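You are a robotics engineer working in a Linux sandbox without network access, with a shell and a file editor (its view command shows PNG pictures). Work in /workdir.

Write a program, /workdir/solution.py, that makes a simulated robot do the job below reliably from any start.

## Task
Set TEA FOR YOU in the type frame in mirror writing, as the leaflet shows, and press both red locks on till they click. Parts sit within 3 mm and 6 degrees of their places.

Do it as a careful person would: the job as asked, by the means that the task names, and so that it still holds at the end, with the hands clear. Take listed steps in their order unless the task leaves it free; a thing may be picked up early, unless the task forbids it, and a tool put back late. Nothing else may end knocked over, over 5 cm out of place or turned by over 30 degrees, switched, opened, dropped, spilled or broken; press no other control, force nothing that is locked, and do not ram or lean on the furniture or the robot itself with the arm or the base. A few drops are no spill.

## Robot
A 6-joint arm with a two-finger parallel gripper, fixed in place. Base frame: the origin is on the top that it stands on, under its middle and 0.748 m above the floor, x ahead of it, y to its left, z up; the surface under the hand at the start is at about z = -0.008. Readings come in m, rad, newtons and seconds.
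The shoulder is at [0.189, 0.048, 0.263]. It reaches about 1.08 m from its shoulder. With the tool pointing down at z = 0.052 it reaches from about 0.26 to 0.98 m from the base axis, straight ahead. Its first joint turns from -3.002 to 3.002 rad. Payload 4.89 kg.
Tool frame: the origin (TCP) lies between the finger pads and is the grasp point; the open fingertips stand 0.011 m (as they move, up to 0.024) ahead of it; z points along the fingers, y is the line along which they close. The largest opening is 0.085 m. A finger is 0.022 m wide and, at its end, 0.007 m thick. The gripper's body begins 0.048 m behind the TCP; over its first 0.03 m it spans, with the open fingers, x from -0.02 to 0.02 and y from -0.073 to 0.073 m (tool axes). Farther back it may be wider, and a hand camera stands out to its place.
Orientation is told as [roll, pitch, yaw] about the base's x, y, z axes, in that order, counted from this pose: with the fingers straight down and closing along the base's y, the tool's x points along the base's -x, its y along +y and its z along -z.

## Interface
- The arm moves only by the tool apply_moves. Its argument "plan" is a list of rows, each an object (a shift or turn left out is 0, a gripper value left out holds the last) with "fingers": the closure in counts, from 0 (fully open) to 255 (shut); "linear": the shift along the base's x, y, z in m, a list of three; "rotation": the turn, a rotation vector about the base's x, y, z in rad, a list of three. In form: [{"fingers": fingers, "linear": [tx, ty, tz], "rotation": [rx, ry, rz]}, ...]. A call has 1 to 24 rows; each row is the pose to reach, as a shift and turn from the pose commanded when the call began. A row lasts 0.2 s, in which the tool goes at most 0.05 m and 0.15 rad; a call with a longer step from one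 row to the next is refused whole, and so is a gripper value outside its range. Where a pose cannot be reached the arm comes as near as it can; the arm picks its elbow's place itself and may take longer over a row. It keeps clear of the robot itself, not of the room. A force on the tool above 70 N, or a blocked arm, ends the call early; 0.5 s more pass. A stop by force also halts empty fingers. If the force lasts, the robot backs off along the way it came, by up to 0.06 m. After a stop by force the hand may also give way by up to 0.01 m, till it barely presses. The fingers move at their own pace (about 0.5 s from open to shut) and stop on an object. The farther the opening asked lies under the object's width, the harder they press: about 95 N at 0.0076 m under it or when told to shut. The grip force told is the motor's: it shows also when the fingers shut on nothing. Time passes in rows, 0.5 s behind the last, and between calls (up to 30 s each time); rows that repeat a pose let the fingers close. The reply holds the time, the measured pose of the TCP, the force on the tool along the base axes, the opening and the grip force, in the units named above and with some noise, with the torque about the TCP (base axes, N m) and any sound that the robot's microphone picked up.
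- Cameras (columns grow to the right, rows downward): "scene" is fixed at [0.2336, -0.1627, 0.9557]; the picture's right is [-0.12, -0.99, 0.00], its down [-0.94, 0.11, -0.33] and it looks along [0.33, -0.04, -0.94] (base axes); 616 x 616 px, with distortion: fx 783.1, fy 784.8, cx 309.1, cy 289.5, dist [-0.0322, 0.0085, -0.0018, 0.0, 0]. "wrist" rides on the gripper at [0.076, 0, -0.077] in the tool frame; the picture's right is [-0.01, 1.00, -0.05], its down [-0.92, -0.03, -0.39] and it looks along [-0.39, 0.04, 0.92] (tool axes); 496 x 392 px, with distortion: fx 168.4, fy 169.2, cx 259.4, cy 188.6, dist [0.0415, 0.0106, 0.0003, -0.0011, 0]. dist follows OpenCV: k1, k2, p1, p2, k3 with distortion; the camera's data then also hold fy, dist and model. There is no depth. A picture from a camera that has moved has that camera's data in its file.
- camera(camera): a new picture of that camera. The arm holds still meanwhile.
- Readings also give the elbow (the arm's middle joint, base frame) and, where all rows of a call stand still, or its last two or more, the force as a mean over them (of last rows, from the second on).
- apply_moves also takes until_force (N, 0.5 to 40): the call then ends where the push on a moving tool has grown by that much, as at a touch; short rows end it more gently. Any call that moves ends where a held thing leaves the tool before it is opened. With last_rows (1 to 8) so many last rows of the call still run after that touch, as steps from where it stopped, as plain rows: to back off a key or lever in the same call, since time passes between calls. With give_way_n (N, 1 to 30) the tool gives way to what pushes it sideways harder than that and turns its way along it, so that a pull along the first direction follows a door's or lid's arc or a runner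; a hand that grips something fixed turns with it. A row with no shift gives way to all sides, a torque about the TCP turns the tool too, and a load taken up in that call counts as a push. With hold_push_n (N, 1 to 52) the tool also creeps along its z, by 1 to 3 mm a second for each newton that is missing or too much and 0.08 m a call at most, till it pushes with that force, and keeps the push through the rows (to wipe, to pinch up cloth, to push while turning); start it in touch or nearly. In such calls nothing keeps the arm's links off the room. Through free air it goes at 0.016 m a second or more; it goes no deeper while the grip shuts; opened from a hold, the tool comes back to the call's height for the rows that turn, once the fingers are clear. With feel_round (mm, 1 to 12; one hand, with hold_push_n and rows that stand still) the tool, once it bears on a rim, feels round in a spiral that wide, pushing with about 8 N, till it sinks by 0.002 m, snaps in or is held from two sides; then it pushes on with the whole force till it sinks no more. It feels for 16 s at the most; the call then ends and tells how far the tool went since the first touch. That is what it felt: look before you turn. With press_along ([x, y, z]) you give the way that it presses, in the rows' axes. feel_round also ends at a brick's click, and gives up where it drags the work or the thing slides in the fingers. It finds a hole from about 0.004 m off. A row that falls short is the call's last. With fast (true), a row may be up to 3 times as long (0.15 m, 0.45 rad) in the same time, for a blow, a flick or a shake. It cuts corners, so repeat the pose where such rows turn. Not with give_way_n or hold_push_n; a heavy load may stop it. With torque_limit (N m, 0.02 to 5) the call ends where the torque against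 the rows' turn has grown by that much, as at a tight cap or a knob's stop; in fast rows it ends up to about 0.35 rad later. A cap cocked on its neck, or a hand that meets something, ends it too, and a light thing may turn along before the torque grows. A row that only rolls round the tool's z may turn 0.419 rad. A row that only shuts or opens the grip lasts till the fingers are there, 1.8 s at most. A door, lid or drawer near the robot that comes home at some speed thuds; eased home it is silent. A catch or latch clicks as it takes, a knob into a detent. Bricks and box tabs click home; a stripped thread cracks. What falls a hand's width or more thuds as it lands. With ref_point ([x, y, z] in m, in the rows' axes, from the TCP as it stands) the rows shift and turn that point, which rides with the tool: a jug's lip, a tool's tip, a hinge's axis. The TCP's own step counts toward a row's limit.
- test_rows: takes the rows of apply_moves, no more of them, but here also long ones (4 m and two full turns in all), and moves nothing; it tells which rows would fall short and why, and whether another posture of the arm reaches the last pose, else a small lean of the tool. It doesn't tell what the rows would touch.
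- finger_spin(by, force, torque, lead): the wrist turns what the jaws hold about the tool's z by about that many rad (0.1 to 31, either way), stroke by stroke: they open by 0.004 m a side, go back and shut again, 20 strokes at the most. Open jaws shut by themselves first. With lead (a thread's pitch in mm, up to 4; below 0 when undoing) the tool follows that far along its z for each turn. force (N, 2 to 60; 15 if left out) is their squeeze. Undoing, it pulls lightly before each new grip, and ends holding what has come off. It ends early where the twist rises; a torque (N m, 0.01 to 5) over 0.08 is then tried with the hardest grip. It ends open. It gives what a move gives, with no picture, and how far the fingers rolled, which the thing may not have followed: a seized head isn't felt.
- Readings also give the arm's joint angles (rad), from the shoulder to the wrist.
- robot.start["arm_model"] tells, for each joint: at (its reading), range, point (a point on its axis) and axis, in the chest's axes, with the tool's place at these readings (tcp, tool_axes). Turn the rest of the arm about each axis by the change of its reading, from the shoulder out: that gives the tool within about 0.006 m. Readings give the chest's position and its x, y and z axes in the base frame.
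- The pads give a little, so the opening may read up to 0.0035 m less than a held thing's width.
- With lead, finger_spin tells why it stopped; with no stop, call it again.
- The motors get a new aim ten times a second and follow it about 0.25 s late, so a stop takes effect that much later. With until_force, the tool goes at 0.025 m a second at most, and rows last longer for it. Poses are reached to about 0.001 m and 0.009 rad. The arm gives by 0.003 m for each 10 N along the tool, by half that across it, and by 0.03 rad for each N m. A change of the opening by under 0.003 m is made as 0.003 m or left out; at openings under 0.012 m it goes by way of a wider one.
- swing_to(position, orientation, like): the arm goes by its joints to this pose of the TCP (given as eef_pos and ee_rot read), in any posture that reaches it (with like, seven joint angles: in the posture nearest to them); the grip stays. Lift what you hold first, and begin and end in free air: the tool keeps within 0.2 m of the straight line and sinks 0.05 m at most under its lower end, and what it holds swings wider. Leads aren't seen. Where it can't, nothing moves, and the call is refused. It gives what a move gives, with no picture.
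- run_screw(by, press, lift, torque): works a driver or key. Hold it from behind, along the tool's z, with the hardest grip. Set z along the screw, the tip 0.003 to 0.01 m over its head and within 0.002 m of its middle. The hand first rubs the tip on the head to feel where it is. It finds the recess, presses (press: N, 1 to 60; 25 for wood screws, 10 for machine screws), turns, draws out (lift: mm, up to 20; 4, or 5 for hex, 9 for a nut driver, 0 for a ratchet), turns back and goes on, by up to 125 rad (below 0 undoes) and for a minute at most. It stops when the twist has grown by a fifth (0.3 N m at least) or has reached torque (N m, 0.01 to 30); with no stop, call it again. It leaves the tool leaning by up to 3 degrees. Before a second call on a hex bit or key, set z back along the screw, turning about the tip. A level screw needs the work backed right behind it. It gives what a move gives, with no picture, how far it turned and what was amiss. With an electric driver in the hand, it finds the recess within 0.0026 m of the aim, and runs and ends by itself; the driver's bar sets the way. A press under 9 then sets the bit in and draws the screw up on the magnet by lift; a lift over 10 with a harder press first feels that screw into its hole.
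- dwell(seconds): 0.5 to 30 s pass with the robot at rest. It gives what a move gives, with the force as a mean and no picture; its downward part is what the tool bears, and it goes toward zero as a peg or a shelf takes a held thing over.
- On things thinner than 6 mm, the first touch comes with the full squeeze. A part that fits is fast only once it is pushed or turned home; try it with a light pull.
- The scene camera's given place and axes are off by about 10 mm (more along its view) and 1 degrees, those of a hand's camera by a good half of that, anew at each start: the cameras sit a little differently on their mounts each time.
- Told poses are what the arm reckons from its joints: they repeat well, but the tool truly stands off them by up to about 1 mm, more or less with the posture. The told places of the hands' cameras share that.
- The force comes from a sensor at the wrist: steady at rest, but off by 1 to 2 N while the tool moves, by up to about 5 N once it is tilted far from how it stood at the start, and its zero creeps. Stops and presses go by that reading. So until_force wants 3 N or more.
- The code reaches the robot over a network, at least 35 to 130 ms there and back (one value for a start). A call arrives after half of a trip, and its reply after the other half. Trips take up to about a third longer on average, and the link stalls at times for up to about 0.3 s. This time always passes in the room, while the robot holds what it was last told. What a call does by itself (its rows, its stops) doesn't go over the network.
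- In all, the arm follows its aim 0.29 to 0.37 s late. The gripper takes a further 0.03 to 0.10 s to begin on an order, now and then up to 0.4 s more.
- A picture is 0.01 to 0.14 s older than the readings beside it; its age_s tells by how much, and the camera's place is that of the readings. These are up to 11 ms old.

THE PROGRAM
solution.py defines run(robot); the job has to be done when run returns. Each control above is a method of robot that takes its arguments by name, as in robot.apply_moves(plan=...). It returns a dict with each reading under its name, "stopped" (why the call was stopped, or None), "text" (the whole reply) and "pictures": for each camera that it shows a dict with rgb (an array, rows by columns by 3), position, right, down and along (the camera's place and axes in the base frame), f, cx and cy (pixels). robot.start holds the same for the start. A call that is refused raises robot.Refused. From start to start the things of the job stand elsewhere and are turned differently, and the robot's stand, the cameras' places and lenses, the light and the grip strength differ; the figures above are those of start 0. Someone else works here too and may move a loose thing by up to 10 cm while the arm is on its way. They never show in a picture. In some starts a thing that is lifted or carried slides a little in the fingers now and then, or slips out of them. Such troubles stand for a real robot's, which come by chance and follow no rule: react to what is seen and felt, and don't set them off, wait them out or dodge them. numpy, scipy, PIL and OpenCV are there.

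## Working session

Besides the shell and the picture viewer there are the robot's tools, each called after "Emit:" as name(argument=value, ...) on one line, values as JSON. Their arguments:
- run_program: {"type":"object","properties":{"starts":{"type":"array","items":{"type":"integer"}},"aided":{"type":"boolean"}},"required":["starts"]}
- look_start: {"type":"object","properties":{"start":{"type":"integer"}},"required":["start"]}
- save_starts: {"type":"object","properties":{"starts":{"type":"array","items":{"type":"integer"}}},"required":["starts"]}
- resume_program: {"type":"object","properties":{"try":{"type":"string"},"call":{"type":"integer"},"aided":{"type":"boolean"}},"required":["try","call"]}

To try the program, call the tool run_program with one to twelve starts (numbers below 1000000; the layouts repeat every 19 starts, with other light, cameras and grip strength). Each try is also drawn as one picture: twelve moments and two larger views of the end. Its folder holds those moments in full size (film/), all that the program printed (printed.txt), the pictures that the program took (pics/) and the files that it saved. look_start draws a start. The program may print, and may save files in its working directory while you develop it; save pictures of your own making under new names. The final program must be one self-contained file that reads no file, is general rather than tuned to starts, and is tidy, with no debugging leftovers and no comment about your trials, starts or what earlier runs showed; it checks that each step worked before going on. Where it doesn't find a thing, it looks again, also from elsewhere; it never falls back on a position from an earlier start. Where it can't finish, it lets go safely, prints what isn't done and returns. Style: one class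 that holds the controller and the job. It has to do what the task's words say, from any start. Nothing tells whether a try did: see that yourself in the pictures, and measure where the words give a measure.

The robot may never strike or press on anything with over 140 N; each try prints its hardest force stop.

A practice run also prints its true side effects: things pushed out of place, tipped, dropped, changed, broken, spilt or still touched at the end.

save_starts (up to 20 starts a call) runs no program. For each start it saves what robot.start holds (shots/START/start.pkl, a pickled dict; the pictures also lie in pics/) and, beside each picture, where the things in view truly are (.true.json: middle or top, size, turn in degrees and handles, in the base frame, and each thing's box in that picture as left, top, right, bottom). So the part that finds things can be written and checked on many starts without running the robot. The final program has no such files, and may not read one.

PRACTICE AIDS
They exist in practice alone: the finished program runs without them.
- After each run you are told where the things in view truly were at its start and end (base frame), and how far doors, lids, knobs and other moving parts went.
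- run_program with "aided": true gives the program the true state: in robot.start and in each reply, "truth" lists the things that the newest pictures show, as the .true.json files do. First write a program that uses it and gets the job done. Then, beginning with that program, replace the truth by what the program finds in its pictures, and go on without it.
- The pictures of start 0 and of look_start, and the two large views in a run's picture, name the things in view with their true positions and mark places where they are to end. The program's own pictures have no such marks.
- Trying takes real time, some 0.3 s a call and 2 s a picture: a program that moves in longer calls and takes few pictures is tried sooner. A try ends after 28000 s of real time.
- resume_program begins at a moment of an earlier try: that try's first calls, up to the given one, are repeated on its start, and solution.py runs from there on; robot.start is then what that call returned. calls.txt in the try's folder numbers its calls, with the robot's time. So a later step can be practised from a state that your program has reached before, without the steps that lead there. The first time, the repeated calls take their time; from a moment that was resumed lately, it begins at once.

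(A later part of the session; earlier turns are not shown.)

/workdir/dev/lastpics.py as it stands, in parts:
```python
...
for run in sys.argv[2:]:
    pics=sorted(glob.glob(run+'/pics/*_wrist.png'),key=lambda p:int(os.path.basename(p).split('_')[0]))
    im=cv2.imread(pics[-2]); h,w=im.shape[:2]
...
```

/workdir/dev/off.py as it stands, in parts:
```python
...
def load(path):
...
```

```bash
cd /workdir && sed -n 1230,1500p solution.py
```

```text
            last_tilt = np.clip(level, min(TILTS), max(TILTS))
            if abs(level - last_tilt) < 0.28:
                effort = abs(tilt - 0.1) + abs(last_tilt) + 5 * abs(level - last_tilt)
                ways.append((effort - 5 * up[2] + 25 * abs(closing[2]), axes,
                             changed(part, axes=gripped, tilt=level), np.array([tilt, last_tilt]),
                             np.array([extent(part)[2], np.abs(up) @ part.size])))
        return [way[1:] for way in sorted(ways, key=lambda way: way[0])]

    def moving_grips(self, part, things, gain=0):
        """Yields grips, with their openings, to set a part down more upright or just elsewhere."""
        ways = dict(enumerate(self.turnings(part, gain)))
        for depth, aside in HOLDS:
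            for n, (axes, gripped, tilts, heights) in list(ways.items()):
                if (depth, aside) != HOLDS[0] and np.abs(tilts).sum() > 0.95:
                    continue
                corner = (FINGER_WIDTH / 2 + abs(aside)) * np.abs(np.sin(tilts))
                back = max(heights[0] / 2 - depth, *(corner + 0.002 - heights / 2) / np.cos(tilts))
                back += fingertip(np.abs(axes[:, 1] @ gripped.axes) @ part.size)
                grip = in_tool(gripped, part.centre + axes @ (aside, 0.0, -back), axes)
                gap = self.opening_for(grip, part, things)
                if gap:
                    del ways[n]
                    if self.reachable(self.pose_for(grip, part)):
                        yield grip, gap

    def free_spots(self, near, things):
        """Open spots on the board, the handiest first."""
        spots = plane_grid(self.board.centre, self.board.axes, self.board.size - 0.07, 0.01)
        spots = spots.reshape(-1, 3)
        room = np.min([box_distance(thing, spots) for thing in things], 0)
        costs = (length(spots - near) + length(spots - self.frame.centre) / 2
                 + 12 * np.maximum(0.07 - room, 0) + 4 * np.maximum(0.45 - length(spots), 0)
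                 + 3 * np.maximum(0.13 - box_distance(self.leaflet, spots), 0)
                 + 2 * np.maximum(CAMERA_POLE_HEADING - heading(spots.T), 0))
        chosen = []
        for spot in spots[room > 0.035][np.argsort(costs[room > 0.035])]:
            if all(length(spot - other) > 0.06 for other in chosen):
                chosen.append(spot)
        return chosen

    def free_places(self, grip, near, things):
        """Yields poses in which a held part can be set down in the open, and how it then stands."""
        tilt = np.clip(grip.tilt, min(TILTS), max(TILTS))
        for spot, twist in product(self.free_spots(near, things)[:6],
                                   (0.0, 0.8, -0.8, 1.6, -1.6, 2.4, -2.4)):
            yaw = heading(spot) + twist
            resting = in_base(grip, spot, tool_axes([0, 0, 0, yaw, grip.tilt]))
            resting.centre = spot + UP * extent(resting)[2] / 2
            touching = in_base(grip, spot, tool_axes([0, 0, 0, yaw, tilt]))
            touching.centre = spot + UP * extent(touching)[2] / 2
            pose = self.pose_for(grip, touching)
            if self.opening_for(grip, touching, things) and self.reachable(pose):
                yield pose, resting

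    def plan_move(self, part, slot):
        """A grip, its opening and a place from which the part gets a step nearer to its slot."""
        things, plans = self.in_the_way(part, slot), []
        for grip, gap in islice(self.moving_grips(part, things), 8):
            for pose, resting in islice(self.free_places(grip, part.centre, things), 10):
                plans.append((grip, gap, pose, resting))
                if (self.setting_grip(resting, slot, things)
                        or next(self.moving_grips(resting, things, gain=1), None)):
                    return plans[-1]
        return plans[slot.steps % len(plans)] if plans else None

    # ------------------------------------------------------------------ handling

    def confirm(self, views, part):
        """A part measured again from close by; None if it is not there as expected."""
        found = self.fit_part(views, part, (5, 3, 2, 1.5))
        if found.fit < 0.58:
            return None
        if part.axes[2, 2] > 0.98:
            read = self.read(views, found)
            turned = read.axes[:, 0] @ part.axes[:, 0] < 0 and part.name not in EITHER_WAY
            if read.name != part.name or read.axes[2, 2] < 0 or turned:
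                return None
        return found

    def holding(self):
        if self.held and abs(self.reply["finger_gap"] - extent(self.held)[1]) > 0.004:
            self.held = None
        return self.held is not None

    def pick(self, part, grip, gap):
        """Looks at a part from close by and lifts it; tells whether it is in the hand."""
        if not self.travel(self.backed_off(self.pose_for(grip, part)), gap):
            return False
        found = self.confirm([self.look()], part)
        if found is None:
            found = self.confirm(self.look_round(part.centre, self.pose()[3]), part)
            if found is None or not self.travel(self.backed_off(self.pose_for(grip, found)), gap):
                return False
        pose = self.pose_for(grip, found)
        self.move([self.backed_off(pose, 0.025)])
        if self.move([pose], step=0.004, until_force=6):
            self.set_gap(extent(grip)[1] - 0.007)
            self.held = changed(grip, centre=in_tool(found, *self.measured()).centre * (1, 0, 1))
            if not self.holding():
                self.set_gap(gap)
        self.move([shifted(self.pose(), UP * 0.003), shifted(self.pose(), UP * 0.01),
                   self.backed_off(pose)])
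        return self.holding()

    def let_go(self, spare):
        self.set_gap(self.reply["finger_gap"] + spare)
        self.held = None
        self.move([self.backed_off(self.pose())])

    def put_down(self, pose, resting):
        """Sets the held part down by touch; tells whether it is there."""
        if not self.travel(shifted(pose, UP * 0.03)):
            return False
        if self.move([shifted(pose, UP * 0.003)], step=0.004, until_force=5):
            self.move([shifted(pose, -UP * 0.003)], step=MM, until_force=4)
        if not self.holding() or self.aim[2] > pose[2] + 0.011:
            return False
        self.let_go(0.016)
        self.loose.append(resting)
        return True

    def relocate(self, part, slot):
        """Takes a part into the open, more upright if it can; None if there is no grip on it."""
        plan = self.plan_move(part, slot)
        if plan is None:
            return None
        grip, gap, pose, resting = plan
        if not self.pick(part, grip, gap):
            return False
        self.forget(part)
        return self.put_down(pose, resting)

    def lay_aside(self):
        """Frees the hand: it rises, and what it holds is set down in the open."""
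        self.rise(0.04)
        if self.holding():
            for place in islice(self.free_places(self.held, self.aim, self.obstacles()), 0, 30, 7):
                if self.put_down(*place) or not self.holding():
                    return
            self.shift(UP * (self.board_z - self.aim[2]), step=0.004, until_force=4)
            self.let_go(0.007)

    def frame_views(self):
        """Views of the whole frame from both ends and from the front."""
        along = heading(self.frame.axes[:, 0])
        sides = sorted(along + np.array([0.0, 0.5, 1.0]) * np.pi,
                       key=lambda side: wrap(side - heading(self.frame.centre)))
        return [view for side in sides
                for view in self.look_at(self.frame.centre, side, 0.3, 0.19, 0.0)]

    def hover(self, pose_now, gap=None):
        """Goes over a pose at the frame and measures the frame there; gives the pose, or None."""
        for least_fit in (0.78, 0.45):
            if not self.travel(self.backed_off(pose_now(), 0.03), gap):
                return None
            seen = self.fit_frame([self.look()], self.frame)
            moved = length(box_points(seen) - box_points(self.frame)).max()
            if seen.fit > least_fit and moved < 0.006:
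                self.frame = seen
                return pose_now()
            self.follow_frame(self.frame_views())
        return None

    def lower_into(self, pose):
        """Lowers the held part to a pose, feeling for the way in; tells whether it got there."""
        self.move([shifted(pose, -UP * 0.002)], step=MM, until_force=4)
        for width in (2, 3):
            if self.aim[2] > pose[2] + 0.0045 and self.holding():
                self.push(8, feel_round=width)
        return self.aim[2] < pose[2] + 0.0045 and self.holding()

    def insert(self, slot):
        """Sets the held part in its slot: down beside its neighbour, then along to its place."""
        pose = self.hover(lambda: self.pose_for(self.held, self.place_of(slot)))
        if pose is None or not self.holding():
            return False
        along, clicks = self.frame.axes[:, 0], self.clicks
        entry, above_rim = shifted(pose, 0.003 * along), UP * (CHANNEL[2] * self.unit + 0.004)
        self.move([shifted(entry, UP * 0.028)])
        if not self.move([shifted(entry, above_rim)], step=0.003, until_force=4):
            return False
        if slot.kind == "lock":
            entry = pose
            self.move([shifted(entry, above_rim)], step=MM)
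        if not self.lower_into(entry):
            return False
        self.shift(along * ((pose[:3] - self.measured()[0]) @ along) + UP * 0.0005, step=MM)
        self.let_go(0.007)
        slot.filled, slot.clicked = True, slot.kind == "lock" and self.clicks > clicks
        self.check_slots([self.look()], [slot])
        return slot.filled

    def press(self, slot):
        """Presses a seated lock down with the shut fingers, harder by steps, until it clicks."""
        def on_top():
            lock = self.place_of(slot)
            poses = self.slot_poses(slot, lock.centre[2] + lock.size[2] / 2, 0.0)
            return min(poses, key=lambda pose: (not self.reachable(pose),
                                                abs(pose[3] - self.pose()[3])))

        clicks, pose = self.clicks, self.hover(on_top, gap=0.0)
        if pose is None:
            return False
        if self.move([shifted(pose, UP * 0.004)], step=0.004, until_force=4):
            self.move([shifted(pose, -UP * 0.004)], step=MM, until_force=4)
        slot.filled = bool(self.reply["stopped"]) and self.aim[2] < pose[2] + 0.004
        for force in (18, 30, 41, 52):
            if slot.filled and self.clicks == clicks:
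                self.push(force)
        if slot.filled and self.clicks == clicks:
            self.shift(-UP * 0.003, step=MM / 2)
        slot.clicked = self.clicks > clicks
        self.move([shifted(self.pose(), UP * 0.01), self.backed_off(pose)], step=0.01)
        return slot.clicked

    # ------------------------------------------------------------------ the job

    def advance(self, slot):
        """One step toward finishing a slot; tells whether it went as planned."""
        above_frame = changed(self.frame, size=self.frame.size + (0.01, 0.01, 1.0))
        for stray in [part for part in self.loose if box_distance(above_frame, part.centre) < 0]:
            its_slot = min(self.slots, key=lambda other: (other.kind != stray.kind, other.filled))
            moved = self.relocate(stray, its_slot)
            if moved is not None:
                return moved
        if slot.filled:
            return self.press(slot)
        part = self.choose(slot)
        if part is None:
            return False
        setting = self.known(part) and self.setting_grip(part, slot, self.in_the_way(part, slot))
        if not setting:
            return bool(self.relocate(part, slot))
        if not self.pick(*setting):
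            return False
        self.forget(part)
        return self.insert(slot)

    def recover(self, slot):
        """After a setback: frees the hand and finds everything again."""
        spot = self.aim
        self.lay_aside()
        lines = SURVEYS[slot.setbacks % len(SURVEYS)]
        slot.setbacks += 1
        views = self.survey(lines)
        self.take_stock(views, lines)
        self.seek_fallen(spot)
        set_before = len(self.set_parts())
        self.check_slots(views, [other for other in self.slots if not self.covered(other)])
        if len(self.set_parts()) < set_before:
            self.seek_fallen(self.frame.centre)
        self.kit |= self.present()

    @staticmethod
    def unfinished(slots):
        return [slot for slot in slots
                if not (slot.clicked if slot.kind == "lock" else slot.filled)]

    def finish(self, slots):
        """Works through slots in their order until a last look shows them all done."""
        while self.unfinished(slots):
            slot = self.unfinished(slots)[0]
            slot.steps += 1
            if slot.steps > 26 or slot.setbacks > 9:
                raise RuntimeError(f"no way was found to set '{slot.name}'")
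            if not self.advance(slot):
                self.recover(slot)
            elif not self.unfinished(slots):
                self.check_slots(self.frame_views(), slots)

    def explore(self):
```

Emit:
run_program(starts=[1910,1911,1912,1913,1914,1915,1916,1917,1918,48211,305777,777013])

```text
start 1910: the program ran to its end; ended at 785 s after 603 calls; force stops 0; side effects: none; picture: runs/026_start1910/film.png
truly, at the start (base frame, m): leaf block middle [0.511, -0.367, 0.014], turned -65.0 degrees; letter a block middle [0.22, -0.383, 0.014], turned 167.0 degrees; letter e block middle [0.533, -0.418, 0.014], turned 133.0 degrees; letter t block middle [0.249, -0.343, 0.014], turned -81.0 degrees; leaf block middle [0.491, -0.448, 0.014], turned 156.0 degrees; letter u block middle [0.431, -0.203, 0.003], turned -163.0 degrees; letter o block middle [0.606, -0.234, 0.003], turned 19.0 degrees; letter y block middle [0.553, -0.523, 0.014], turned 132.0 degrees; space block middle [0.459, -0.284, 0.012], turned 61.0 degrees; letter r block middle [0.087, -0.282, 0.014], turned -107.0 degrees; letter o block middle [0.073, -0.351, 0.014], turned -93.0 degrees; letter f block middle [0.178, -0.375, 0.014], turned 103.0 degrees; red lock middle [0.6, -0.385, 0.011], turned -176.0 degrees; red lock middle [0.325, -0.491, 0.011], turned -95.0 degrees; leaflet middle [0.328, -0.649, 0.124], turned 171.0 degrees; type frame middle [0.377, -0.361, 0.011], turned 172.0 degrees
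truly, at the end (base frame, m): leaf block middle [0.426, -0.388, 0.022], turned -8.0 degrees; letter a block middle [0.4, -0.385, 0.022], turned 172.0 degrees; letter e block middle [0.383, -0.382, 0.022], turned 172.0 degrees; letter t block middle [0.365, -0.38, 0.022], turned 172.0 degrees; leaf block middle [0.34, -0.376, 0.022], turned 172.0 degrees; letter u block middle [0.441, -0.347, 0.022], turned 172.0 degrees; letter o block middle [0.424, -0.344, 0.022], turned -8.0 degrees; letter y block middle [0.407, -0.342, 0.022], turned 172.0 degrees; space block middle [0.39, -0.34, 0.019], turned 172.0 degrees; letter r block middle [0.373, -0.338, 0.022], turned 172.0 degrees; letter o block middle [0.356, -0.335, 0.022], turned -8.0 degrees; letter f block middle [0.339, -0.332, 0.022], turned 172.0 degrees; red lock middle [0.32, -0.33, 0.021], turned 172.0 degrees; red lock middle [0.314, -0.373, 0.021], turned -8.0 degrees; type frame middle [0.378, -0.36, 0.011], turned 172.0 degrees; teal project board middle [0.375, -0.38, -0.003], turned 172.0 degrees
The type is set; both locks have clicked.

start 1911: the program ran to its end; ended at 753 s after 599 calls; force stops 0; side effects: none; picture: runs/026_start1911/film.png
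truly, at the start (base frame, m): leaf block middle [0.402, -0.65, 0.014], turned 93.0 degrees; letter a block middle [0.36, -0.695, 0.014], turned 166.0 degrees; letter e block middle [0.227, -0.656, 0.014], turned -16.0 degrees; letter t block middle [0.216, -0.399, 0.014], turned 53.0 degrees; leaf block middle [0.49, -0.27, 0.014], turned -84.0 degrees; letter u block middle [0.215, -0.762, 0.002], turned 116.0 degrees; letter o block middle [0.45, -0.644, 0.014], turned -43.0 degrees; letter y block middle [0.331, -0.733, 0.014], turned 142.0 degrees; space block middle [0.501, -0.512, 0.011], turned 35.0 degrees; letter r block middle [0.436, -0.215, 0.014], turned -2.0 degrees; letter o block middle [0.488, -0.375, 0.014], turned -155.0 degrees; letter f block middle [0.307, -0.251, 0.014], turned 39.0 degrees; red lock middle [0.324, -0.166, 0.01], turned 61.0 degrees; red lock middle [0.354, -0.628, 0.01], turned -34.0 degrees; type frame middle [0.344, -0.448, 0.01], turned -85.0 degrees; teal project board middle [0.364, -0.446, -0.003], turned -85.0 degrees
truly, at the end (base frame, m): leaf block middle [0.368, -0.483, 0.022], turned 95.0 degrees; letter a block middle [0.363, -0.422, 0.022], turned -85.0 degrees; letter e block middle [0.364, -0.439, 0.022], turned -85.0 degrees; letter t block middle [0.366, -0.457, 0.022], turned -85.0 degrees; leaf block middle [0.361, -0.395, 0.022], turned -85.0 degrees; letter u block middle [0.317, -0.39, 0.022], turned -86.0 degrees; letter o block middle [0.323, -0.478, 0.022], turned -85.0 degrees; letter y block middle [0.319, -0.425, 0.022], turned -86.0 degrees; space block middle [0.32, -0.442, 0.019], turned -86.0 degrees; letter r block middle [0.322, -0.46, 0.022], turned -85.0 degrees; letter o block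 middle [0.317, -0.407, 0.022], turned 94.0 degrees; letter f block middle [0.325, -0.495, 0.022], turned -85.0 degrees; red lock middle [0.327, -0.512, 0.021], turned -85.0 degrees; red lock middle [0.37, -0.509, 0.021], turned -85.0 degrees; type frame middle [0.343, -0.449, 0.01], turned -85.0 degrees; teal project board middle [0.364, -0.446, -0.003], turned -85.0 degrees
The type is set; both locks have clicked.

start 1912: the program ran to its end; ended at 919 s after 766 calls; force stops 0; side effects: none; picture: runs/026_start1912/film.png
truly, at the start (base frame, m): leaf block middle [0.233, -0.49, 0.021], turned 22.0 degrees; letter a block middle [0.204, -0.334, 0.021], turned 47.0 degrees; letter e block middle [0.362, -0.49, 0.021], turned -146.0 degrees; letter t block middle [0.524, -0.525, 0.021], turned -79.0 degrees; leaf block middle [0.489, -0.588, 0.021], turned 93.0 degrees; letter u block middle [0.068, -0.451, 0.021], turned -124.0 degrees; letter o block middle [0.571, -0.274, 0.009], turned 158.0 degrees; letter y block middle [0.148, -0.227, 0.021], turned 0.0 degrees; space block middle [0.128, -0.377, 0.018], turned 140.0 degrees; letter r block middle [0.406, -0.553, 0.021], turned -98.0 degrees; letter o block middle [0.627, -0.503, 0.021], turned -107.0 degrees; letter f block middle [0.289, -0.303, 0.021], turned -74.0 degrees; red lock middle [0.178, -0.441, 0.017], turned -91.0 degrees; red lock middle [0.243, -0.551, 0.017], turned -97.0 degrees; letter l block middle [0.607, -0.386, 0.021], turned 165.0 degrees; type frame middle [0.327, -0.4, 0.017], turned 165.0 degrees
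truly, at the end (base frame, m): leaf block middle [0.373, -0.434, 0.029], turned 166.0 degrees; letter a block middle [0.347, -0.428, 0.029], turned 166.0 degrees; letter e block middle [0.33, -0.423, 0.029], turned 166.0 degrees; letter t block middle [0.313, -0.419, 0.029], turned 166.0 degrees; leaf block middle [0.288, -0.413, 0.029], turned 166.0 degrees; letter u block middle [0.392, -0.395, 0.029], turned 165.0 degrees; letter o block middle [0.376, -0.39, 0.029], turned 166.0 degrees; letter y block middle [0.359, -0.386, 0.029], turned 166.0 degrees; space block middle [0.342, -0.381, 0.026], turned 166.0 degrees; letter r block middle [0.325, -0.377, 0.029], turned 166.0 degrees; letter o block middle [0.308, -0.373, 0.029], turned -14.0 degrees; letter f block middle [0.289, -0.368, 0.029], turned 166.0 degrees; red lock middle [0.262, -0.406, 0.028], turned -14.0 degrees; red lock middle [0.273, -0.364, 0.028], turned -15.0 degrees; type frame middle [0.327, -0.401, 0.017], turned 165.0 degrees; teal project board middle [0.322, -0.42, 0.004], turned 165.0 degrees
The type is set; both locks have clicked.

start 1913: the program ran to its end; ended at 877 s after 751 calls; force stops 0; side effects: none; picture: runs/026_start1913/film.png
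truly, at the start (base frame, m): leaf block middle [0.35, -0.571, 0.018], turned -134.0 degrees; letter a block middle [0.034, -0.445, 0.006], turned 149.0 degrees; letter e block middle [0.074, -0.54, 0.018], turned -56.0 degrees; letter t block middle [0.201, -0.752, 0.018], turned 74.0 degrees; leaf block middle [0.274, -0.727, 0.018], turned 90.0 degrees; letter u block middle [0.274, -0.246, 0.018], turned 65.0 degrees; letter o block middle [0.346, -0.4, 0.018], turned 13.0 degrees; letter y block middle [0.311, -0.46, 0.018], turned 41.0 degrees; space block middle [0.362, -0.477, 0.015], turned 51.0 degrees; letter r block middle [0.26, -0.398, 0.018], turned 145.0 degrees; letter o block middle [0.266, -0.582, 0.018], turned -77.0 degrees; letter f block middle [0.144, -0.68, 0.018], turned -50.0 degrees; red lock middle [0.053, -0.63, 0.014], turned 102.0 degrees; red lock middle [0.222, -0.809, 0.014], turned 176.0 degrees; type frame middle [0.197, -0.546, 0.014], turned -102.0 degrees; teal project board middle [0.215, -0.55, 0.0], turned -102.0 degrees
truly, at the end (base frame, m): leaf block middle [0.228, -0.502, 0.025], turned -101.0 degrees; letter a block middle [0.223, -0.527, 0.025], turned -101.0 degrees; letter e block middle [0.22, -0.543, 0.025], turned -101.0 degrees; letter t block middle [0.217, -0.56, 0.025], turned -101.0 degrees; leaf block middle [0.212, -0.585, 0.025], turned 79.0 degrees; letter u block middle [0.188, -0.485, 0.025], turned -101.0 degrees; letter o block middle [0.172, -0.569, 0.025], turned -101.0 degrees; letter y block middle [0.181, -0.518, 0.025], turned -101.0 degrees; space block middle [0.179, -0.535, 0.022], turned 79.0 degrees; letter r block middle [0.175, -0.552, 0.025], turned -101.0 degrees; letter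 o block middle [0.185, -0.502, 0.025], turned -101.0 degrees; letter f block middle [0.168, -0.586, 0.025], turned -101.0 degrees; red lock middle [0.207, -0.611, 0.024], turned -101.0 degrees; red lock middle [0.165, -0.603, 0.024], turned 79.0 degrees; type frame middle [0.197, -0.548, 0.014], turned -101.0 degrees; teal project board middle [0.215, -0.55, 0.0], turned -102.0 degrees
The type is set; both locks have clicked.

start 1914: the program ran to its end; ended at 897 s after 708 calls; force stops 0; side effects: none; picture: runs/026_start1914/film.png
truly, at the start (base frame, m): leaf block middle [0.483, -0.536, 0.017], turned -97.0 degrees; letter a block middle [0.17, -0.451, 0.005], turned -57.0 degrees; letter e block middle [0.477, -0.264, 0.017], turned 32.0 degrees; letter t block middle [0.424, -0.499, 0.017], turned -33.0 degrees; leaf block middle [0.419, -0.303, 0.017], turned 133.0 degrees; letter u block middle [0.428, -0.194, 0.017], turned 38.0 degrees; letter o block middle [0.144, -0.355, 0.005], turned 93.0 degrees; letter y block middle [0.379, -0.546, 0.017], turned 84.0 degrees; space block middle [0.448, -0.409, 0.014], turned -78.0 degrees; letter r block middle [0.364, -0.281, 0.017], turned -170.0 degrees; letter o block middle [0.247, -0.723, 0.017], turned 79.0 degrees; letter f block middle [0.361, -0.685, 0.017], turned -56.0 degrees; red lock middle [0.285, -0.693, 0.013], turned -116.0 degrees; red lock middle [0.324, -0.561, 0.013], turned -46.0 degrees; letter p block middle [0.246, -0.634, 0.017], turned -80.0 degrees; type frame middle [0.323, -0.431, 0.013], turned -88.0 degrees
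truly, at the end (base frame, m): leaf block middle [0.347, -0.465, 0.024], turned -87.0 degrees; letter a block middle [0.344, -0.405, 0.024], turned -87.0 degrees; letter e block middle [0.345, -0.422, 0.024], turned -87.0 degrees; letter t block middle [0.346, -0.439, 0.024], turned -87.0 degrees; leaf block middle [0.343, -0.38, 0.024], turned 93.0 degrees; letter u block middle [0.3, -0.373, 0.024], turned -88.0 degrees; letter o block middle [0.301, -0.39, 0.024], turned 92.0 degrees; letter y block middle [0.301, -0.407, 0.024], turned -88.0 degrees; space block middle [0.302, -0.424, 0.022], turned -88.0 degrees; letter r block middle [0.303, -0.441, 0.024], turned -88.0 degrees; letter o block middle [0.304, -0.458, 0.024], turned 92.0 degrees; letter f block middle [0.305, -0.475, 0.024], turned -88.0 degrees; red lock middle [0.348, -0.491, 0.023], turned 93.0 degrees; red lock middle [0.306, -0.493, 0.023], turned -87.0 degrees; type frame middle [0.324, -0.432, 0.013], turned -87.0 degrees; teal project board middle [0.343, -0.431, 0.0], turned -88.0 degrees
The type is set; both locks have clicked.

start 1915: the program ran to its end; ended at 770 s after 572 calls; force stops 0; side effects: none; picture: runs/026_start1915/film.png
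truly, at the start (base frame, m): leaf block middle [0.228, 0.749, 0.022], turned -10.0 degrees; letter a block middle [0.269, 0.383, 0.008], turned 61.0 degrees; letter e block middle [0.029, 0.523, 0.022], turned 14.0 degrees; letter t block middle [0.362, 0.749, 0.022], turned -107.0 degrees; leaf block middle [0.153, 0.687, 0.022], turned -25.0 degrees; letter u block middle [0.423, 0.528, 0.011], turned -80.0 degrees; letter o block middle [0.352, 0.471, 0.011], turned -138.0 degrees; letter y block middle [0.192, 0.357, 0.022], turned -22.0 degrees; space block middle [-0.032, 0.381, 0.019], turned 19.0 degrees; letter r block middle [0.312, 0.713, 0.022], turned -136.0 degrees; letter o block middle [0.106, 0.404, 0.022], turned 2.0 degrees; letter f block middle [0.062, 0.593, 0.022], turned -2.0 degrees; red lock middle [0.089, 0.631, 0.018], turned 141.0 degrees; red lock middle [0.137, 0.605, 0.018], turned -19.0 degrees; type frame middle [0.186, 0.537, 0.018], turned 45.0 degrees; teal project board middle [0.173, 0.551, 0.005], turned 45.0 degrees
truly, at the end (base frame, m): leaf block middle [0.197, 0.578, 0.029], turned 45.0 degrees; letter a block middle [0.154, 0.535, 0.029], turned 45.0 degrees; letter e block middle [0.166, 0.548, 0.029], turned 45.0 degrees; letter t block middle [0.178, 0.559, 0.029], turned 45.0 degrees; leaf block middle [0.136, 0.517, 0.029], turned -135.0 degrees; letter u block middle [0.159, 0.48, 0.029], turned 44.0 degrees; letter o block middle [0.22, 0.541, 0.029], turned 46.0 degrees; letter y block middle [0.184, 0.504, 0.029], turned 45.0 degrees; space block middle [0.196, 0.516, 0.027], turned 45.0 degrees; letter r block middle [0.208, 0.528, 0.029], turned 45.0 degrees; letter o block middle [0.172, 0.492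, 0.029], turned 45.0 degrees; letter f block middle [0.232, 0.553, 0.029], turned 46.0 degrees; red lock middle [0.215, 0.596, 0.028], turned -135.0 degrees; red lock middle [0.245, 0.566, 0.028], turned 45.0 degrees; type frame middle [0.187, 0.538, 0.018], turned 45.0 degrees; teal project board middle [0.173, 0.551, 0.005], turned 45.0 degrees
The type is set; both locks have clicked.

start 1916: the program ran to its end; ended at 776 s after 616 calls; force stops 0; side effects: none; picture: runs/026_start1916/film.png
truly, at the start (base frame, m): leaf block middle [0.552, -0.389, 0.021], turned 28.0 degrees; letter a block middle [0.247, -0.443, 0.009], turned 147.0 degrees; letter e block middle [0.475, -0.275, 0.021], turned 9.0 degrees; letter t block middle [0.589, -0.502, 0.021], turned -17.0 degrees; leaf block middle [0.395, -0.264, 0.021], turned 116.0 degrees; letter u block middle [0.505, -0.477, 0.021], turned 149.0 degrees; letter o block middle [0.338, -0.503, 0.021], turned 128.0 degrees; letter y block middle [0.459, -0.622, 0.021], turned 46.0 degrees; space block middle [0.293, -0.321, 0.018], turned -149.0 degrees; letter r block middle [0.274, -0.395, 0.021], turned 102.0 degrees; letter o block middle [0.343, -0.163, 0.021], turned -11.0 degrees; letter f block middle [0.356, -0.27, 0.021], turned -166.0 degrees; red lock middle [0.438, -0.517, 0.017], turned 76.0 degrees; red lock middle [0.419, -0.598, 0.017], turned -45.0 degrees; letter p block middle [0.37, -0.617, 0.021], turned -69.0 degrees; type frame middle [0.402, -0.399, 0.017], turned -77.0 degrees
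truly, at the end (base frame, m): leaf block middle [0.432, -0.428, 0.029], turned -77.0 degrees; letter a block middle [0.418, -0.368, 0.029], turned -76.0 degrees; letter e block middle [0.421, -0.385, 0.029], turned -76.0 degrees; letter t block middle [0.425, -0.402, 0.029], turned -76.0 degrees; leaf block middle [0.411, -0.342, 0.029], turned 103.0 degrees; letter u block middle [0.367, -0.344, 0.029], turned -77.0 degrees; letter o block middle [0.371, -0.361, 0.029], turned 103.0 degrees; letter y block middle [0.375, -0.378, 0.029], turned -77.0 degrees; space block middle [0.379, -0.396, 0.026], turned -77.0 degrees; letter r block middle [0.383, -0.412, 0.029], turned -77.0 degrees; letter o block middle [0.388, -0.429, 0.029], turned -77.0 degrees; letter f block middle [0.392, -0.447, 0.029], turned -77.0 degrees; red lock middle [0.438, -0.454, 0.028], turned -77.0 degrees; red lock middle [0.396, -0.464, 0.028], turned -76.0 degrees; type frame middle [0.402, -0.399, 0.017], turned -77.0 degrees; teal project board middle [0.421, -0.394, 0.004], turned -77.0 degrees
The type is set; both locks have clicked.

start 1917: the program ran to its end; ended at 952 s after 732 calls; force stops 0; side effects: none; picture: runs/026_start1917/film.png
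truly, at the start (base frame, m): leaf block middle [0.328, -0.229, 0.018], turned -130.0 degrees; letter a block middle [0.464, -0.097, 0.018], turned 34.0 degrees; letter e block middle [0.228, -0.269, 0.018], turned -46.0 degrees; letter t block middle [0.811, -0.087, 0.007], turned -151.0 degrees; leaf block middle [0.604, -0.262, 0.018], turned -5.0 degrees; letter u block middle [0.613, -0.085, 0.018], turned 156.0 degrees; letter o block middle [0.594, -0.008, 0.007], turned 160.0 degrees; letter y block middle [0.501, -0.295, 0.018], turned -51.0 degrees; space block middle [0.555, -0.046, 0.016], turned 89.0 degrees; letter r block middle [0.399, -0.351, 0.018], turned -179.0 degrees; letter o block middle [0.587, -0.298, 0.018], turned 25.0 degrees; letter f block middle [0.396, -0.297, 0.018], turned -78.0 degrees; red lock middle [0.454, -0.335, 0.015], turned -10.0 degrees; red lock middle [0.651, -0.227, 0.015], turned 126.0 degrees; leaflet middle [0.567, -0.471, 0.128], turned -165.0 degrees; type frame middle [0.495, -0.185, 0.015], turned -166.0 degrees
truly, at the end (base frame, m): leaf block middle [0.55, -0.194, 0.026], turned 14.0 degrees; letter a block middle [0.525, -0.201, 0.026], turned -166.0 degrees; letter e block middle [0.508, -0.204, 0.026], turned -166.0 degrees; letter t block middle [0.492, -0.209, 0.026], turned -166.0 degrees; leaf block middle [0.466, -0.215, 0.026], turned 14.0 degrees; letter u block middle [0.547, -0.15, 0.026], turned -165.0 degrees; letter o block middle [0.464, -0.171, 0.026], turned 14.0 degrees; letter y block middle [0.514, -0.159, 0.026], turned -166.0 degrees; space block middle [0.497, -0.163, 0.023], turned -166.0 degrees; letter r block middle [0.481, -0.167, 0.026], turned -166.0 degrees; letter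 o block middle [0.53, -0.155, 0.026], turned 14.0 degrees; letter f block middle [0.447, -0.176, 0.026], turned -166.0 degrees; red lock middle [0.441, -0.222, 0.025], turned 14.0 degrees; red lock middle [0.43, -0.18, 0.025], turned -166.0 degrees; type frame middle [0.494, -0.186, 0.015], turned -166.0 degrees; teal project board middle [0.5, -0.203, 0.001], turned -166.0 degrees
The type is set; both locks have clicked.

start 1918: the program ran to its end; ended at 841 s after 644 calls; force stops 0; side effects: none; picture: runs/026_start1918/film.png
truly, at the start (base frame, m): leaf block middle [0.31, -0.681, 0.022], turned 18.0 degrees; letter a block middle [0.146, -0.471, 0.022], turned -35.0 degrees; letter e block middle [0.414, -0.617, 0.022], turned -150.0 degrees; letter t block middle [0.311, -0.177, 0.022], turned 142.0 degrees; leaf block middle [0.345, -0.551, 0.022], turned -13.0 degrees; letter u block middle [0.102, -0.806, 0.01], turned 41.0 degrees; letter o block middle [0.4, -0.304, 0.022], turned -175.0 degrees; letter y block middle [0.345, -0.741, 0.022], turned -71.0 degrees; space block middle [0.383, -0.678, 0.019], turned -146.0 degrees; letter r block middle [0.101, -0.701, 0.01], turned -156.0 degrees; letter o block middle [0.177, -0.323, 0.022], turned -51.0 degrees; letter f block middle [0.416, -0.4, 0.022], turned 99.0 degrees; red lock middle [0.27, -0.616, 0.018], turned -143.0 degrees; red lock middle [0.371, -0.381, 0.018], turned 172.0 degrees; type frame middle [0.253, -0.501, 0.018], turned -89.0 degrees; teal project board middle [0.273, -0.501, 0.004], turned -89.0 degrees
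truly, at the end (base frame, m): leaf block middle [0.275, -0.537, 0.029], turned 90.0 degrees; letter a block middle [0.274, -0.476, 0.029], turned -89.0 degrees; letter e block middle [0.274, -0.493, 0.029], turned -89.0 degrees; letter t block middle [0.274, -0.51, 0.029], turned -89.0 degrees; leaf block middle [0.274, -0.449, 0.029], turned -89.0 degrees; letter u block middle [0.231, -0.441, 0.029], turned -89.0 degrees; letter o block middle [0.232, -0.527, 0.029], turned 91.0 degrees; letter y block middle [0.231, -0.475, 0.029], turned -89.0 degrees; space block middle [0.231, -0.492, 0.026], turned -89.0 degrees; letter r block middle [0.232, -0.51, 0.029], turned -89.0 degrees; letter o block middle [0.231, -0.458, 0.029], turned -89.0 degrees; letter f block middle [0.232, -0.545, 0.029], turned -89.0 degrees; red lock middle [0.275, -0.562, 0.028], turned 90.0 degrees; red lock middle [0.232, -0.563, 0.028], turned 90.0 degrees; type frame middle [0.253, -0.501, 0.018], turned -89.0 degrees; teal project board middle [0.273, -0.501, 0.004], turned -89.0 degrees
The type is set; both locks have clicked.

start 48211: the program ran to its end; ended at 698 s after 538 calls; force stops 0; side effects: none; picture: runs/026_start48211/film.png
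truly, at the start (base frame, m): leaf block middle [0.344, -0.444, 0.021], turned 68.0 degrees; letter a block middle [0.317, -0.538, 0.021], turned 82.0 degrees; letter e block middle [0.084, -0.392, 0.021], turned -12.0 degrees; letter t block middle [0.132, -0.416, 0.021], turned -128.0 degrees; leaf block middle [0.336, -0.58, 0.021], turned -35.0 degrees; letter u block middle [0.216, -0.714, 0.021], turned 76.0 degrees; letter o block middle [0.116, -0.524, 0.021], turned -81.0 degrees; letter y block middle [0.285, -0.251, 0.021], turned -84.0 degrees; space block middle [0.265, -0.366, 0.018], turned 118.0 degrees; letter r block middle [0.072, -0.76, 0.021], turned 83.0 degrees; letter o block middle [0.296, -0.419, 0.021], turned -84.0 degrees; letter f block middle [0.293, -0.713, 0.021], turned 6.0 degrees; red lock middle [0.334, -0.635, 0.017], turned -9.0 degrees; red lock middle [0.299, -0.664, 0.017], turned 169.0 degrees; letter p block middle [0.088, -0.686, 0.021], turned -91.0 degrees; type frame middle [0.201, -0.503, 0.017], turned -99.0 degrees
truly, at the end (base frame, m): leaf block middle [0.23, -0.454, 0.028], turned 81.0 degrees; letter a block middle [0.226, -0.48, 0.028], turned -99.0 degrees; letter e block middle [0.224, -0.498, 0.028], turned -99.0 degrees; letter t block middle [0.221, -0.515, 0.028], turned -99.0 degrees; leaf block middle [0.217, -0.542, 0.028], turned -99.0 degrees; letter u block middle [0.189, -0.438, 0.028], turned -99.0 degrees; letter o block middle [0.186, -0.456, 0.028], turned -99.0 degrees; letter y block middle [0.183, -0.473, 0.028], turned -99.0 degrees; space block middle [0.18, -0.49, 0.026], turned 81.0 degrees; letter r block middle [0.178, -0.508, 0.028], turned -99.0 degrees; letter o block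 middle [0.175, -0.525, 0.028], turned -99.0 degrees; letter f block middle [0.172, -0.543, 0.028], turned -99.0 degrees; red lock middle [0.213, -0.568, 0.027], turned -99.0 degrees; red lock middle [0.17, -0.561, 0.027], turned 81.0 degrees; type frame middle [0.201, -0.503, 0.017], turned -99.0 degrees; teal project board middle [0.22, -0.506, 0.003], turned -99.0 degrees
The type is set; both locks have clicked.

start 305777: the program ran to its end; ended at 727 s after 598 calls; force stops 0; side effects: none; picture: runs/026_start305777/film.png
truly, at the start (base frame, m): leaf block middle [0.511, -0.367, 0.014], turned -65.0 degrees; letter a block middle [0.22, -0.383, 0.014], turned 167.0 degrees; letter e block middle [0.533, -0.418, 0.014], turned 133.0 degrees; letter t block middle [0.249, -0.343, 0.014], turned -81.0 degrees; leaf block middle [0.491, -0.448, 0.014], turned 156.0 degrees; letter u block middle [0.431, -0.203, 0.003], turned -163.0 degrees; letter o block middle [0.606, -0.234, 0.003], turned 19.0 degrees; letter y block middle [0.553, -0.523, 0.014], turned 132.0 degrees; space block middle [0.459, -0.284, 0.012], turned 61.0 degrees; letter r block middle [0.087, -0.282, 0.014], turned -107.0 degrees; letter o block middle [0.073, -0.351, 0.014], turned -93.0 degrees; letter f block middle [0.178, -0.375, 0.014], turned 103.0 degrees; red lock middle [0.6, -0.385, 0.011], turned -176.0 degrees; red lock middle [0.325, -0.491, 0.011], turned -95.0 degrees; leaflet middle [0.328, -0.649, 0.124], turned 171.0 degrees; teal project board middle [0.375, -0.38, -0.003], turned 172.0 degrees
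truly, at the end (base frame, m): leaf block middle [0.427, -0.389, 0.022], turned -8.0 degrees; letter a block middle [0.401, -0.385, 0.022], turned 172.0 degrees; letter e block middle [0.384, -0.383, 0.022], turned 172.0 degrees; letter t block middle [0.367, -0.38, 0.022], turned 172.0 degrees; leaf block middle [0.341, -0.377, 0.022], turned 172.0 degrees; letter u block middle [0.442, -0.347, 0.022], turned 172.0 degrees; letter o block middle [0.424, -0.346, 0.022], turned 172.0 degrees; letter y block middle [0.407, -0.343, 0.022], turned 172.0 degrees; space block middle [0.39, -0.34, 0.019], turned 172.0 degrees; letter r block middle [0.373, -0.338, 0.022], turned 172.0 degrees; letter o block middle [0.356, -0.335, 0.022], turned -8.0 degrees; letter f block middle [0.339, -0.333, 0.022], turned 172.0 degrees; red lock middle [0.32, -0.331, 0.021], turned 173.0 degrees; red lock middle [0.314, -0.373, 0.021], turned -8.0 degrees; type frame middle [0.378, -0.361, 0.011], turned 172.0 degrees; teal project board middle [0.375, -0.38, -0.003], turned 172.0 degrees
The type is set; both locks have clicked.

start 777013: the program ran to its end; ended at 713 s after 562 calls; force stops 0; side effects: none; picture: runs/026_start777013/film.png
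truly, at the start (base frame, m): leaf block middle [0.344, -0.444, 0.021], turned 68.0 degrees; letter a block middle [0.317, -0.538, 0.021], turned 82.0 degrees; letter e block middle [0.084, -0.392, 0.021], turned -12.0 degrees; letter t block middle [0.132, -0.416, 0.021], turned -128.0 degrees; leaf block middle [0.336, -0.58, 0.021], turned -35.0 degrees; letter u block middle [0.216, -0.714, 0.021], turned 76.0 degrees; letter o block middle [0.116, -0.524, 0.021], turned -81.0 degrees; letter y block middle [0.285, -0.251, 0.021], turned -84.0 degrees; space block middle [0.265, -0.366, 0.018], turned 118.0 degrees; letter r block middle [0.072, -0.76, 0.021], turned 83.0 degrees; letter o block middle [0.296, -0.419, 0.021], turned -84.0 degrees; letter f block middle [0.293, -0.713, 0.021], turned 6.0 degrees; red lock middle [0.334, -0.635, 0.017], turned -9.0 degrees; red lock middle [0.299, -0.664, 0.017], turned 169.0 degrees; type frame middle [0.201, -0.503, 0.017], turned -99.0 degrees; teal project board middle [0.22, -0.506, 0.003], turned -99.0 degrees
truly, at the end (base frame, m): leaf block middle [0.231, -0.455, 0.028], turned 79.0 degrees; letter a block middle [0.226, -0.481, 0.028], turned -101.0 degrees; letter e block middle [0.222, -0.499, 0.028], turned -101.0 degrees; letter t block middle [0.22, -0.516, 0.028], turned -101.0 degrees; leaf block middle [0.215, -0.542, 0.028], turned -101.0 degrees; letter u block middle [0.189, -0.437, 0.028], turned -101.0 degrees; letter o block middle [0.186, -0.454, 0.028], turned -101.0 degrees; letter y block middle [0.183, -0.472, 0.028], turned -101.0 degrees; space block middle [0.18, -0.489, 0.026], turned 79.0 degrees; letter r block middle [0.177, -0.506, 0.028], turned -101.0 degrees; letter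 o block middle [0.173, -0.524, 0.028], turned -101.0 degrees; letter f block middle [0.17, -0.542, 0.028], turned -101.0 degrees; red lock middle [0.21, -0.568, 0.027], turned -100.0 degrees; red lock middle [0.167, -0.56, 0.027], turned 80.0 degrees; type frame middle [0.2, -0.502, 0.017], turned -101.0 degrees; teal project board middle [0.22, -0.506, 0.003], turned -99.0 degrees
The type is set; both locks have clicked.
```

```bash
cd /workdir && cat > /tmp/e26.txt <<'EOF'
1910; frame 378 -360 11 172; leaf 426 -388 22 -8; A 400 -385 22 172; E 383 -382 22 172; T 365 -380 22 172; leaf 340 -376 22 172; U 441 -347 22 172; O 424 -344 22 -8; Y 407 -342 22 172; space 390 -340 19 172; R 373 -338 22 172; O 356 -335 22 -8; F 339 -332 22 172; lock 320 -330 21 172; lock 314 -373 21 -8
1911; frame 343 -449 10 -85; leaf 368 -483 22 95; A 363 -422 22 -85; E 364 -439 22 -85; T 366 -457 22 -85; leaf 361 -395 22 -85; U 317 -390 22 -86; O 323 -478 22 -85; Y 319 -425 22 -86; space 320 -442 19 -86; R 322 -460 22 -85; O 317 -407 22 94; F 325 -495 22 -85; lock 327 -512 21 -85; lock 370 -509 21 -85
1912; frame 327 -401 17 165; leaf 373 -434 29 166; A 347 -428 29 166; E 330 -423 29 166; T 313 -419 29 166; leaf 288 -413 29 166; U 392 -395 29 165; O 376 -390 29 166; Y 359 -386 29 166; space 342 -381 26 166; R 325 -377 29 166; O 308 -373 29 -14; F 289 -368 29 166; lock 262 -406 28 -14; lock 273 -364 28 -15
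1913; frame 197 -548 14 -101; leaf 228 -502 25 -101; A 223 -527 25 -101; E 220 -543 25 -101; T 217 -560 25 -101; leaf 212 -585 25 79; U 188 -485 25 -101; O 172 -569 25 -101; Y 181 -518 25 -101; space 179 -535 22 79; R 175 -552 25 -101; O 185 -502 25 -101; F 168 -586 25 -101; lock 207 -611 24 -101; lock 165 -603 24 79
1914; frame 324 -432 13 -87; leaf 347 -465 24 -87; A 344 -405 24 -87; E 345 -422 24 -87; T 346 -439 24 -87; leaf 343 -380 24 93; U 300 -373 24 -88; O 301 -390 24 92; Y 301 -407 24 -88; space 302 -424 22 -88; R 303 -441 24 -88; O 304 -458 24 92; F 305 -475 24 -88; lock 348 -491 23 93; lock 306 -493 23 -87
1915; frame 187 538 18 45; leaf 197 578 29 45; A 154 535 29 45; E 166 548 29 45; T 178 559 29 45; leaf 136 517 29 -135; U 159 480 29 44; O 220 541 29 46; Y 184 504 29 45; space 196 516 27 45; R 208 528 29 45; O 172 492 29 45; F 232 553 29 46; lock 215 596 28 -135; lock 245 566 28 45
1916; frame 402 -399 17 -77; leaf 432 -428 29 -77; A 418 -368 29 -76; E 421 -385 29 -76; T 425 -402 29 -76; leaf 411 -342 29 103; U 367 -344 29 -77; O 371 -361 29 103; Y 375 -378 29 -77; space 379 -396 26 -77; R 383 -412 29 -77; O 388 -429 29 -77; F 392 -447 29 -77; lock 438 -454 28 -77; lock 396 -464 28 -76
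1917; frame 494 -186 15 -166; leaf 550 -194 26 14; A 525 -201 26 -166; E 508 -204 26 -166; T 492 -209 26 -166; leaf 466 -215 26 14; U 547 -150 26 -165; O 464 -171 26 14; Y 514 -159 26 -166; space 497 -163 23 -166; R 481 -167 26 -166; O 530 -155 26 14; F 447 -176 26 -166; lock 441 -222 25 14; lock 430 -180 25 -166
1918; frame 253 -501 18 -89; leaf 275 -537 29 90; A 274 -476 29 -89; E 274 -493 29 -89; T 274 -510 29 -89; leaf 274 -449 29 -89; U 231 -441 29 -89; O 232 -527 29 91; Y 231 -475 29 -89; space 231 -492 26 -89; R 232 -510 29 -89; O 231 -458 29 -89; F 232 -545 29 -89; lock 275 -562 28 90; lock 232 -563 28 90
48211; frame 201 -503 17 -99; leaf 230 -454 28 81; A 226 -480 28 -99; E 224 -498 28 -99; T 221 -515 28 -99; leaf 217 -542 28 -99; U 189 -438 28 -99; O 186 -456 28 -99; Y 183 -473 28 -99; space 180 -490 26 81; R 178 -508 28 -99; O 175 -525 28 -99; F 172 -543 28 -99; lock 213 -568 27 -99; lock 170 -561 27 81
305777; frame 378 -361 11 172; leaf 427 -389 22 -8; A 401 -385 22 172; E 384 -383 22 172; T 367 -380 22 172; leaf 341 -377 22 172; U 442 -347 22 172; O 424 -346 22 172; Y 407 -343 22 172; space 390 -340 19 172; R 373 -338 22 172; O 356 -335 22 -8; F 339 -333 22 172; lock 320 -331 21 173; lock 314 -373 21 -8
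777013; frame 200 -502 17 -101; leaf 231 -455 28 79; A 226 -481 28 -101; E 222 -499 28 -101; T 220 -516 28 -101; leaf 215 -542 28 -101; U 189 -437 28 -101; O 186 -454 28 -101; Y 183 -472 28 -101; space 180 -489 26 79; R 177 -506 28 -101; O 173 -524 28 -101; F 170 -542 28 -101; lock 210 -568 27 -100; lock 167 -560 27 80
EOF
python3 dev/ends.py /tmp/e26.txt
cat runs/026_start1912/pics/$(ls runs/026_start1912/pics | grep wrist.json | sed -n 5p) | head -c 600; echo
cat > dev/surveys.py <<'EOF'
import sys, glob, json, os, numpy as np
for run in sys.argv[1:]:
    js=sorted(glob.glob(run+'/pics/*_wrist.json'),key=lambda p:int(os.path.basename(p).split('_')[0]))
    n=[int(os.path.basename(p).split('_')[0]) for p in js]
    z=np.array([json.load(open(p))['position'][2] for p in js])
    hi=z>0.206
    eps=[];i=0
    while i<len(z):
        j=i
        while j<len(z) and hi[j]: j+=1
        if j-i>=6: eps.append((n[i],n[j-1],j-i))
        i=max(j,i+1)
    print(run,len(js),eps)
EOF
python3 dev/surveys.py runs/025_* runs/026_*
python3 - <<'EOF'
import glob,cv2,numpy as np,os
tiles=[]
for run in sorted(glob.glob('/workdir/runs/026_*')):
    pics=sorted(glob.glob(run+'/pics/*_wrist.png'),key=lambda p:int(os.path.basename(p).split('_')[0]))
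    im=cv2.imread(pics[-2]); h,w=im.shape[:2]
    t=cv2.resize(im[int(h*.12):int(h*.68), int(w*.22):int(w*.8)],(420,300),interpolation=cv2.INTER_CUBIC)
    cv2.putText(t,run.split('start')[1],(4,16),0,0.55,(255,255,255),2); tiles.append(t)
cv2.imwrite('/tmp/last26.png',np.vstack([np.hstack(tiles[i:i+3]) for i in range(0,12,3)]))
EOF
```

```text
1910 14 unit 0.963 max off 1.3 mm (F) max turn 0.0 dz -0.7..-0.1
1911 14 unit 0.962 max off 1.3 mm (O) max turn 1.0 dz 0.3..0.9
1912 14 unit 0.964 max off 2.2 mm (leaf) max turn 1.0 dz 0.3..0.9
1913 14 unit 0.943 max off 1.5 mm (space) max turn 0.0 dz -0.5..0.1
1914 14 unit 0.937 max off 1.4 mm (U) max turn 1.0 dz 0.2..0.6
1915 14 unit 0.947 max off 1.4 mm (U) max turn 1.0 dz 0.1..0.5
1916 14 unit 0.963 max off 1.9 mm (leaf) max turn 1.0 dz 0.3..0.9
1917 14 unit 0.952 max off 1.7 mm (T) max turn 1.0 dz -0.6..0.0
1918 14 unit 0.959 max off 1.2 mm (leaf) max turn 1.0 dz -0.6..-0.0
48211 14 unit 0.971 max off 1.5 mm (U) max turn 0.0 dz -0.2..0.3
305777 14 unit 0.955 max off 2.0 mm (U) max turn 1.0 dz -0.6..0.0
777013 14 unit 0.980 max off 1.5 mm (E) max turn 1.0 dz -0.3..0.2
{"position": [0.3393, -0.4007, 0.2117], "right": [0.2519, 0.9674, -0.029], "down": [0.9677, -0.2515, 0.0168], "along": [0.009, -0.0323, -0.9994], "f": 168.5, "cx": 251.4, "cy": 189.0, "fy": 168.9, "dist": [0.031, -0.0031, 0.0003, -0.002, 0], "model": "radial", "age_s": 0.046}
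runs/025_start1900 86 [(44, 85, 10), (533, 570, 10)]
runs/025_start1901 115 [(45, 86, 10), (144, 183, 10), (347, 384, 10), (480, 517, 10)]
runs/025_start1902 100 [(45, 92, 10), (163, 211, 10), (320, 367, 10)]
runs/025_start1903 109 [(45, 86, 10), (183, 221, 10), (242, 330, 17)]
runs/025_start1904 87 [(45, 89, 10), (135, 177, 10)]
runs/025_start1905 95 [(45, 92, 10), (470, 520, 11)]
runs/025_start1906 74 [(45, 86, 10)]
runs/025_start1907 77 [(45, 86, 10)]
runs/025_start1908 102 [(45, 87, 10), (148, 188, 10), (411, 449, 10)]
runs/025_start1909 76 [(45, 86, 10)]
runs/026_start1910 82 [(45, 89, 10)]
runs/026_start1911 92 [(44, 85, 10), (359, 397, 10)]
runs/026_start1912 113 [(45, 86, 10), (494, 534, 10), (630, 670, 10)]
runs/026_start1913 105 [(45, 86, 10), (234, 273, 10), (603, 640, 10)]
runs/026_start1914 111 [(45, 86, 10), (246, 284, 10), (429, 466, 10), (643, 680, 10)]
runs/026_start1915 82 [(46, 87, 10)]
runs/026_start1916 97 [(45, 86, 10), (399, 437, 10), (513, 550, 10)]
runs/026_start1917 119 [(45, 92, 10), (150, 195, 10), (599, 642, 10)]
runs/026_start1918 96 [(45, 86, 10), (525, 562, 10)]
runs/026_start305777 79 [(45, 89, 10)]
runs/026_start48211 77 [(45, 87, 10)]
runs/026_start777013 81 [(45, 87, 10)]
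```

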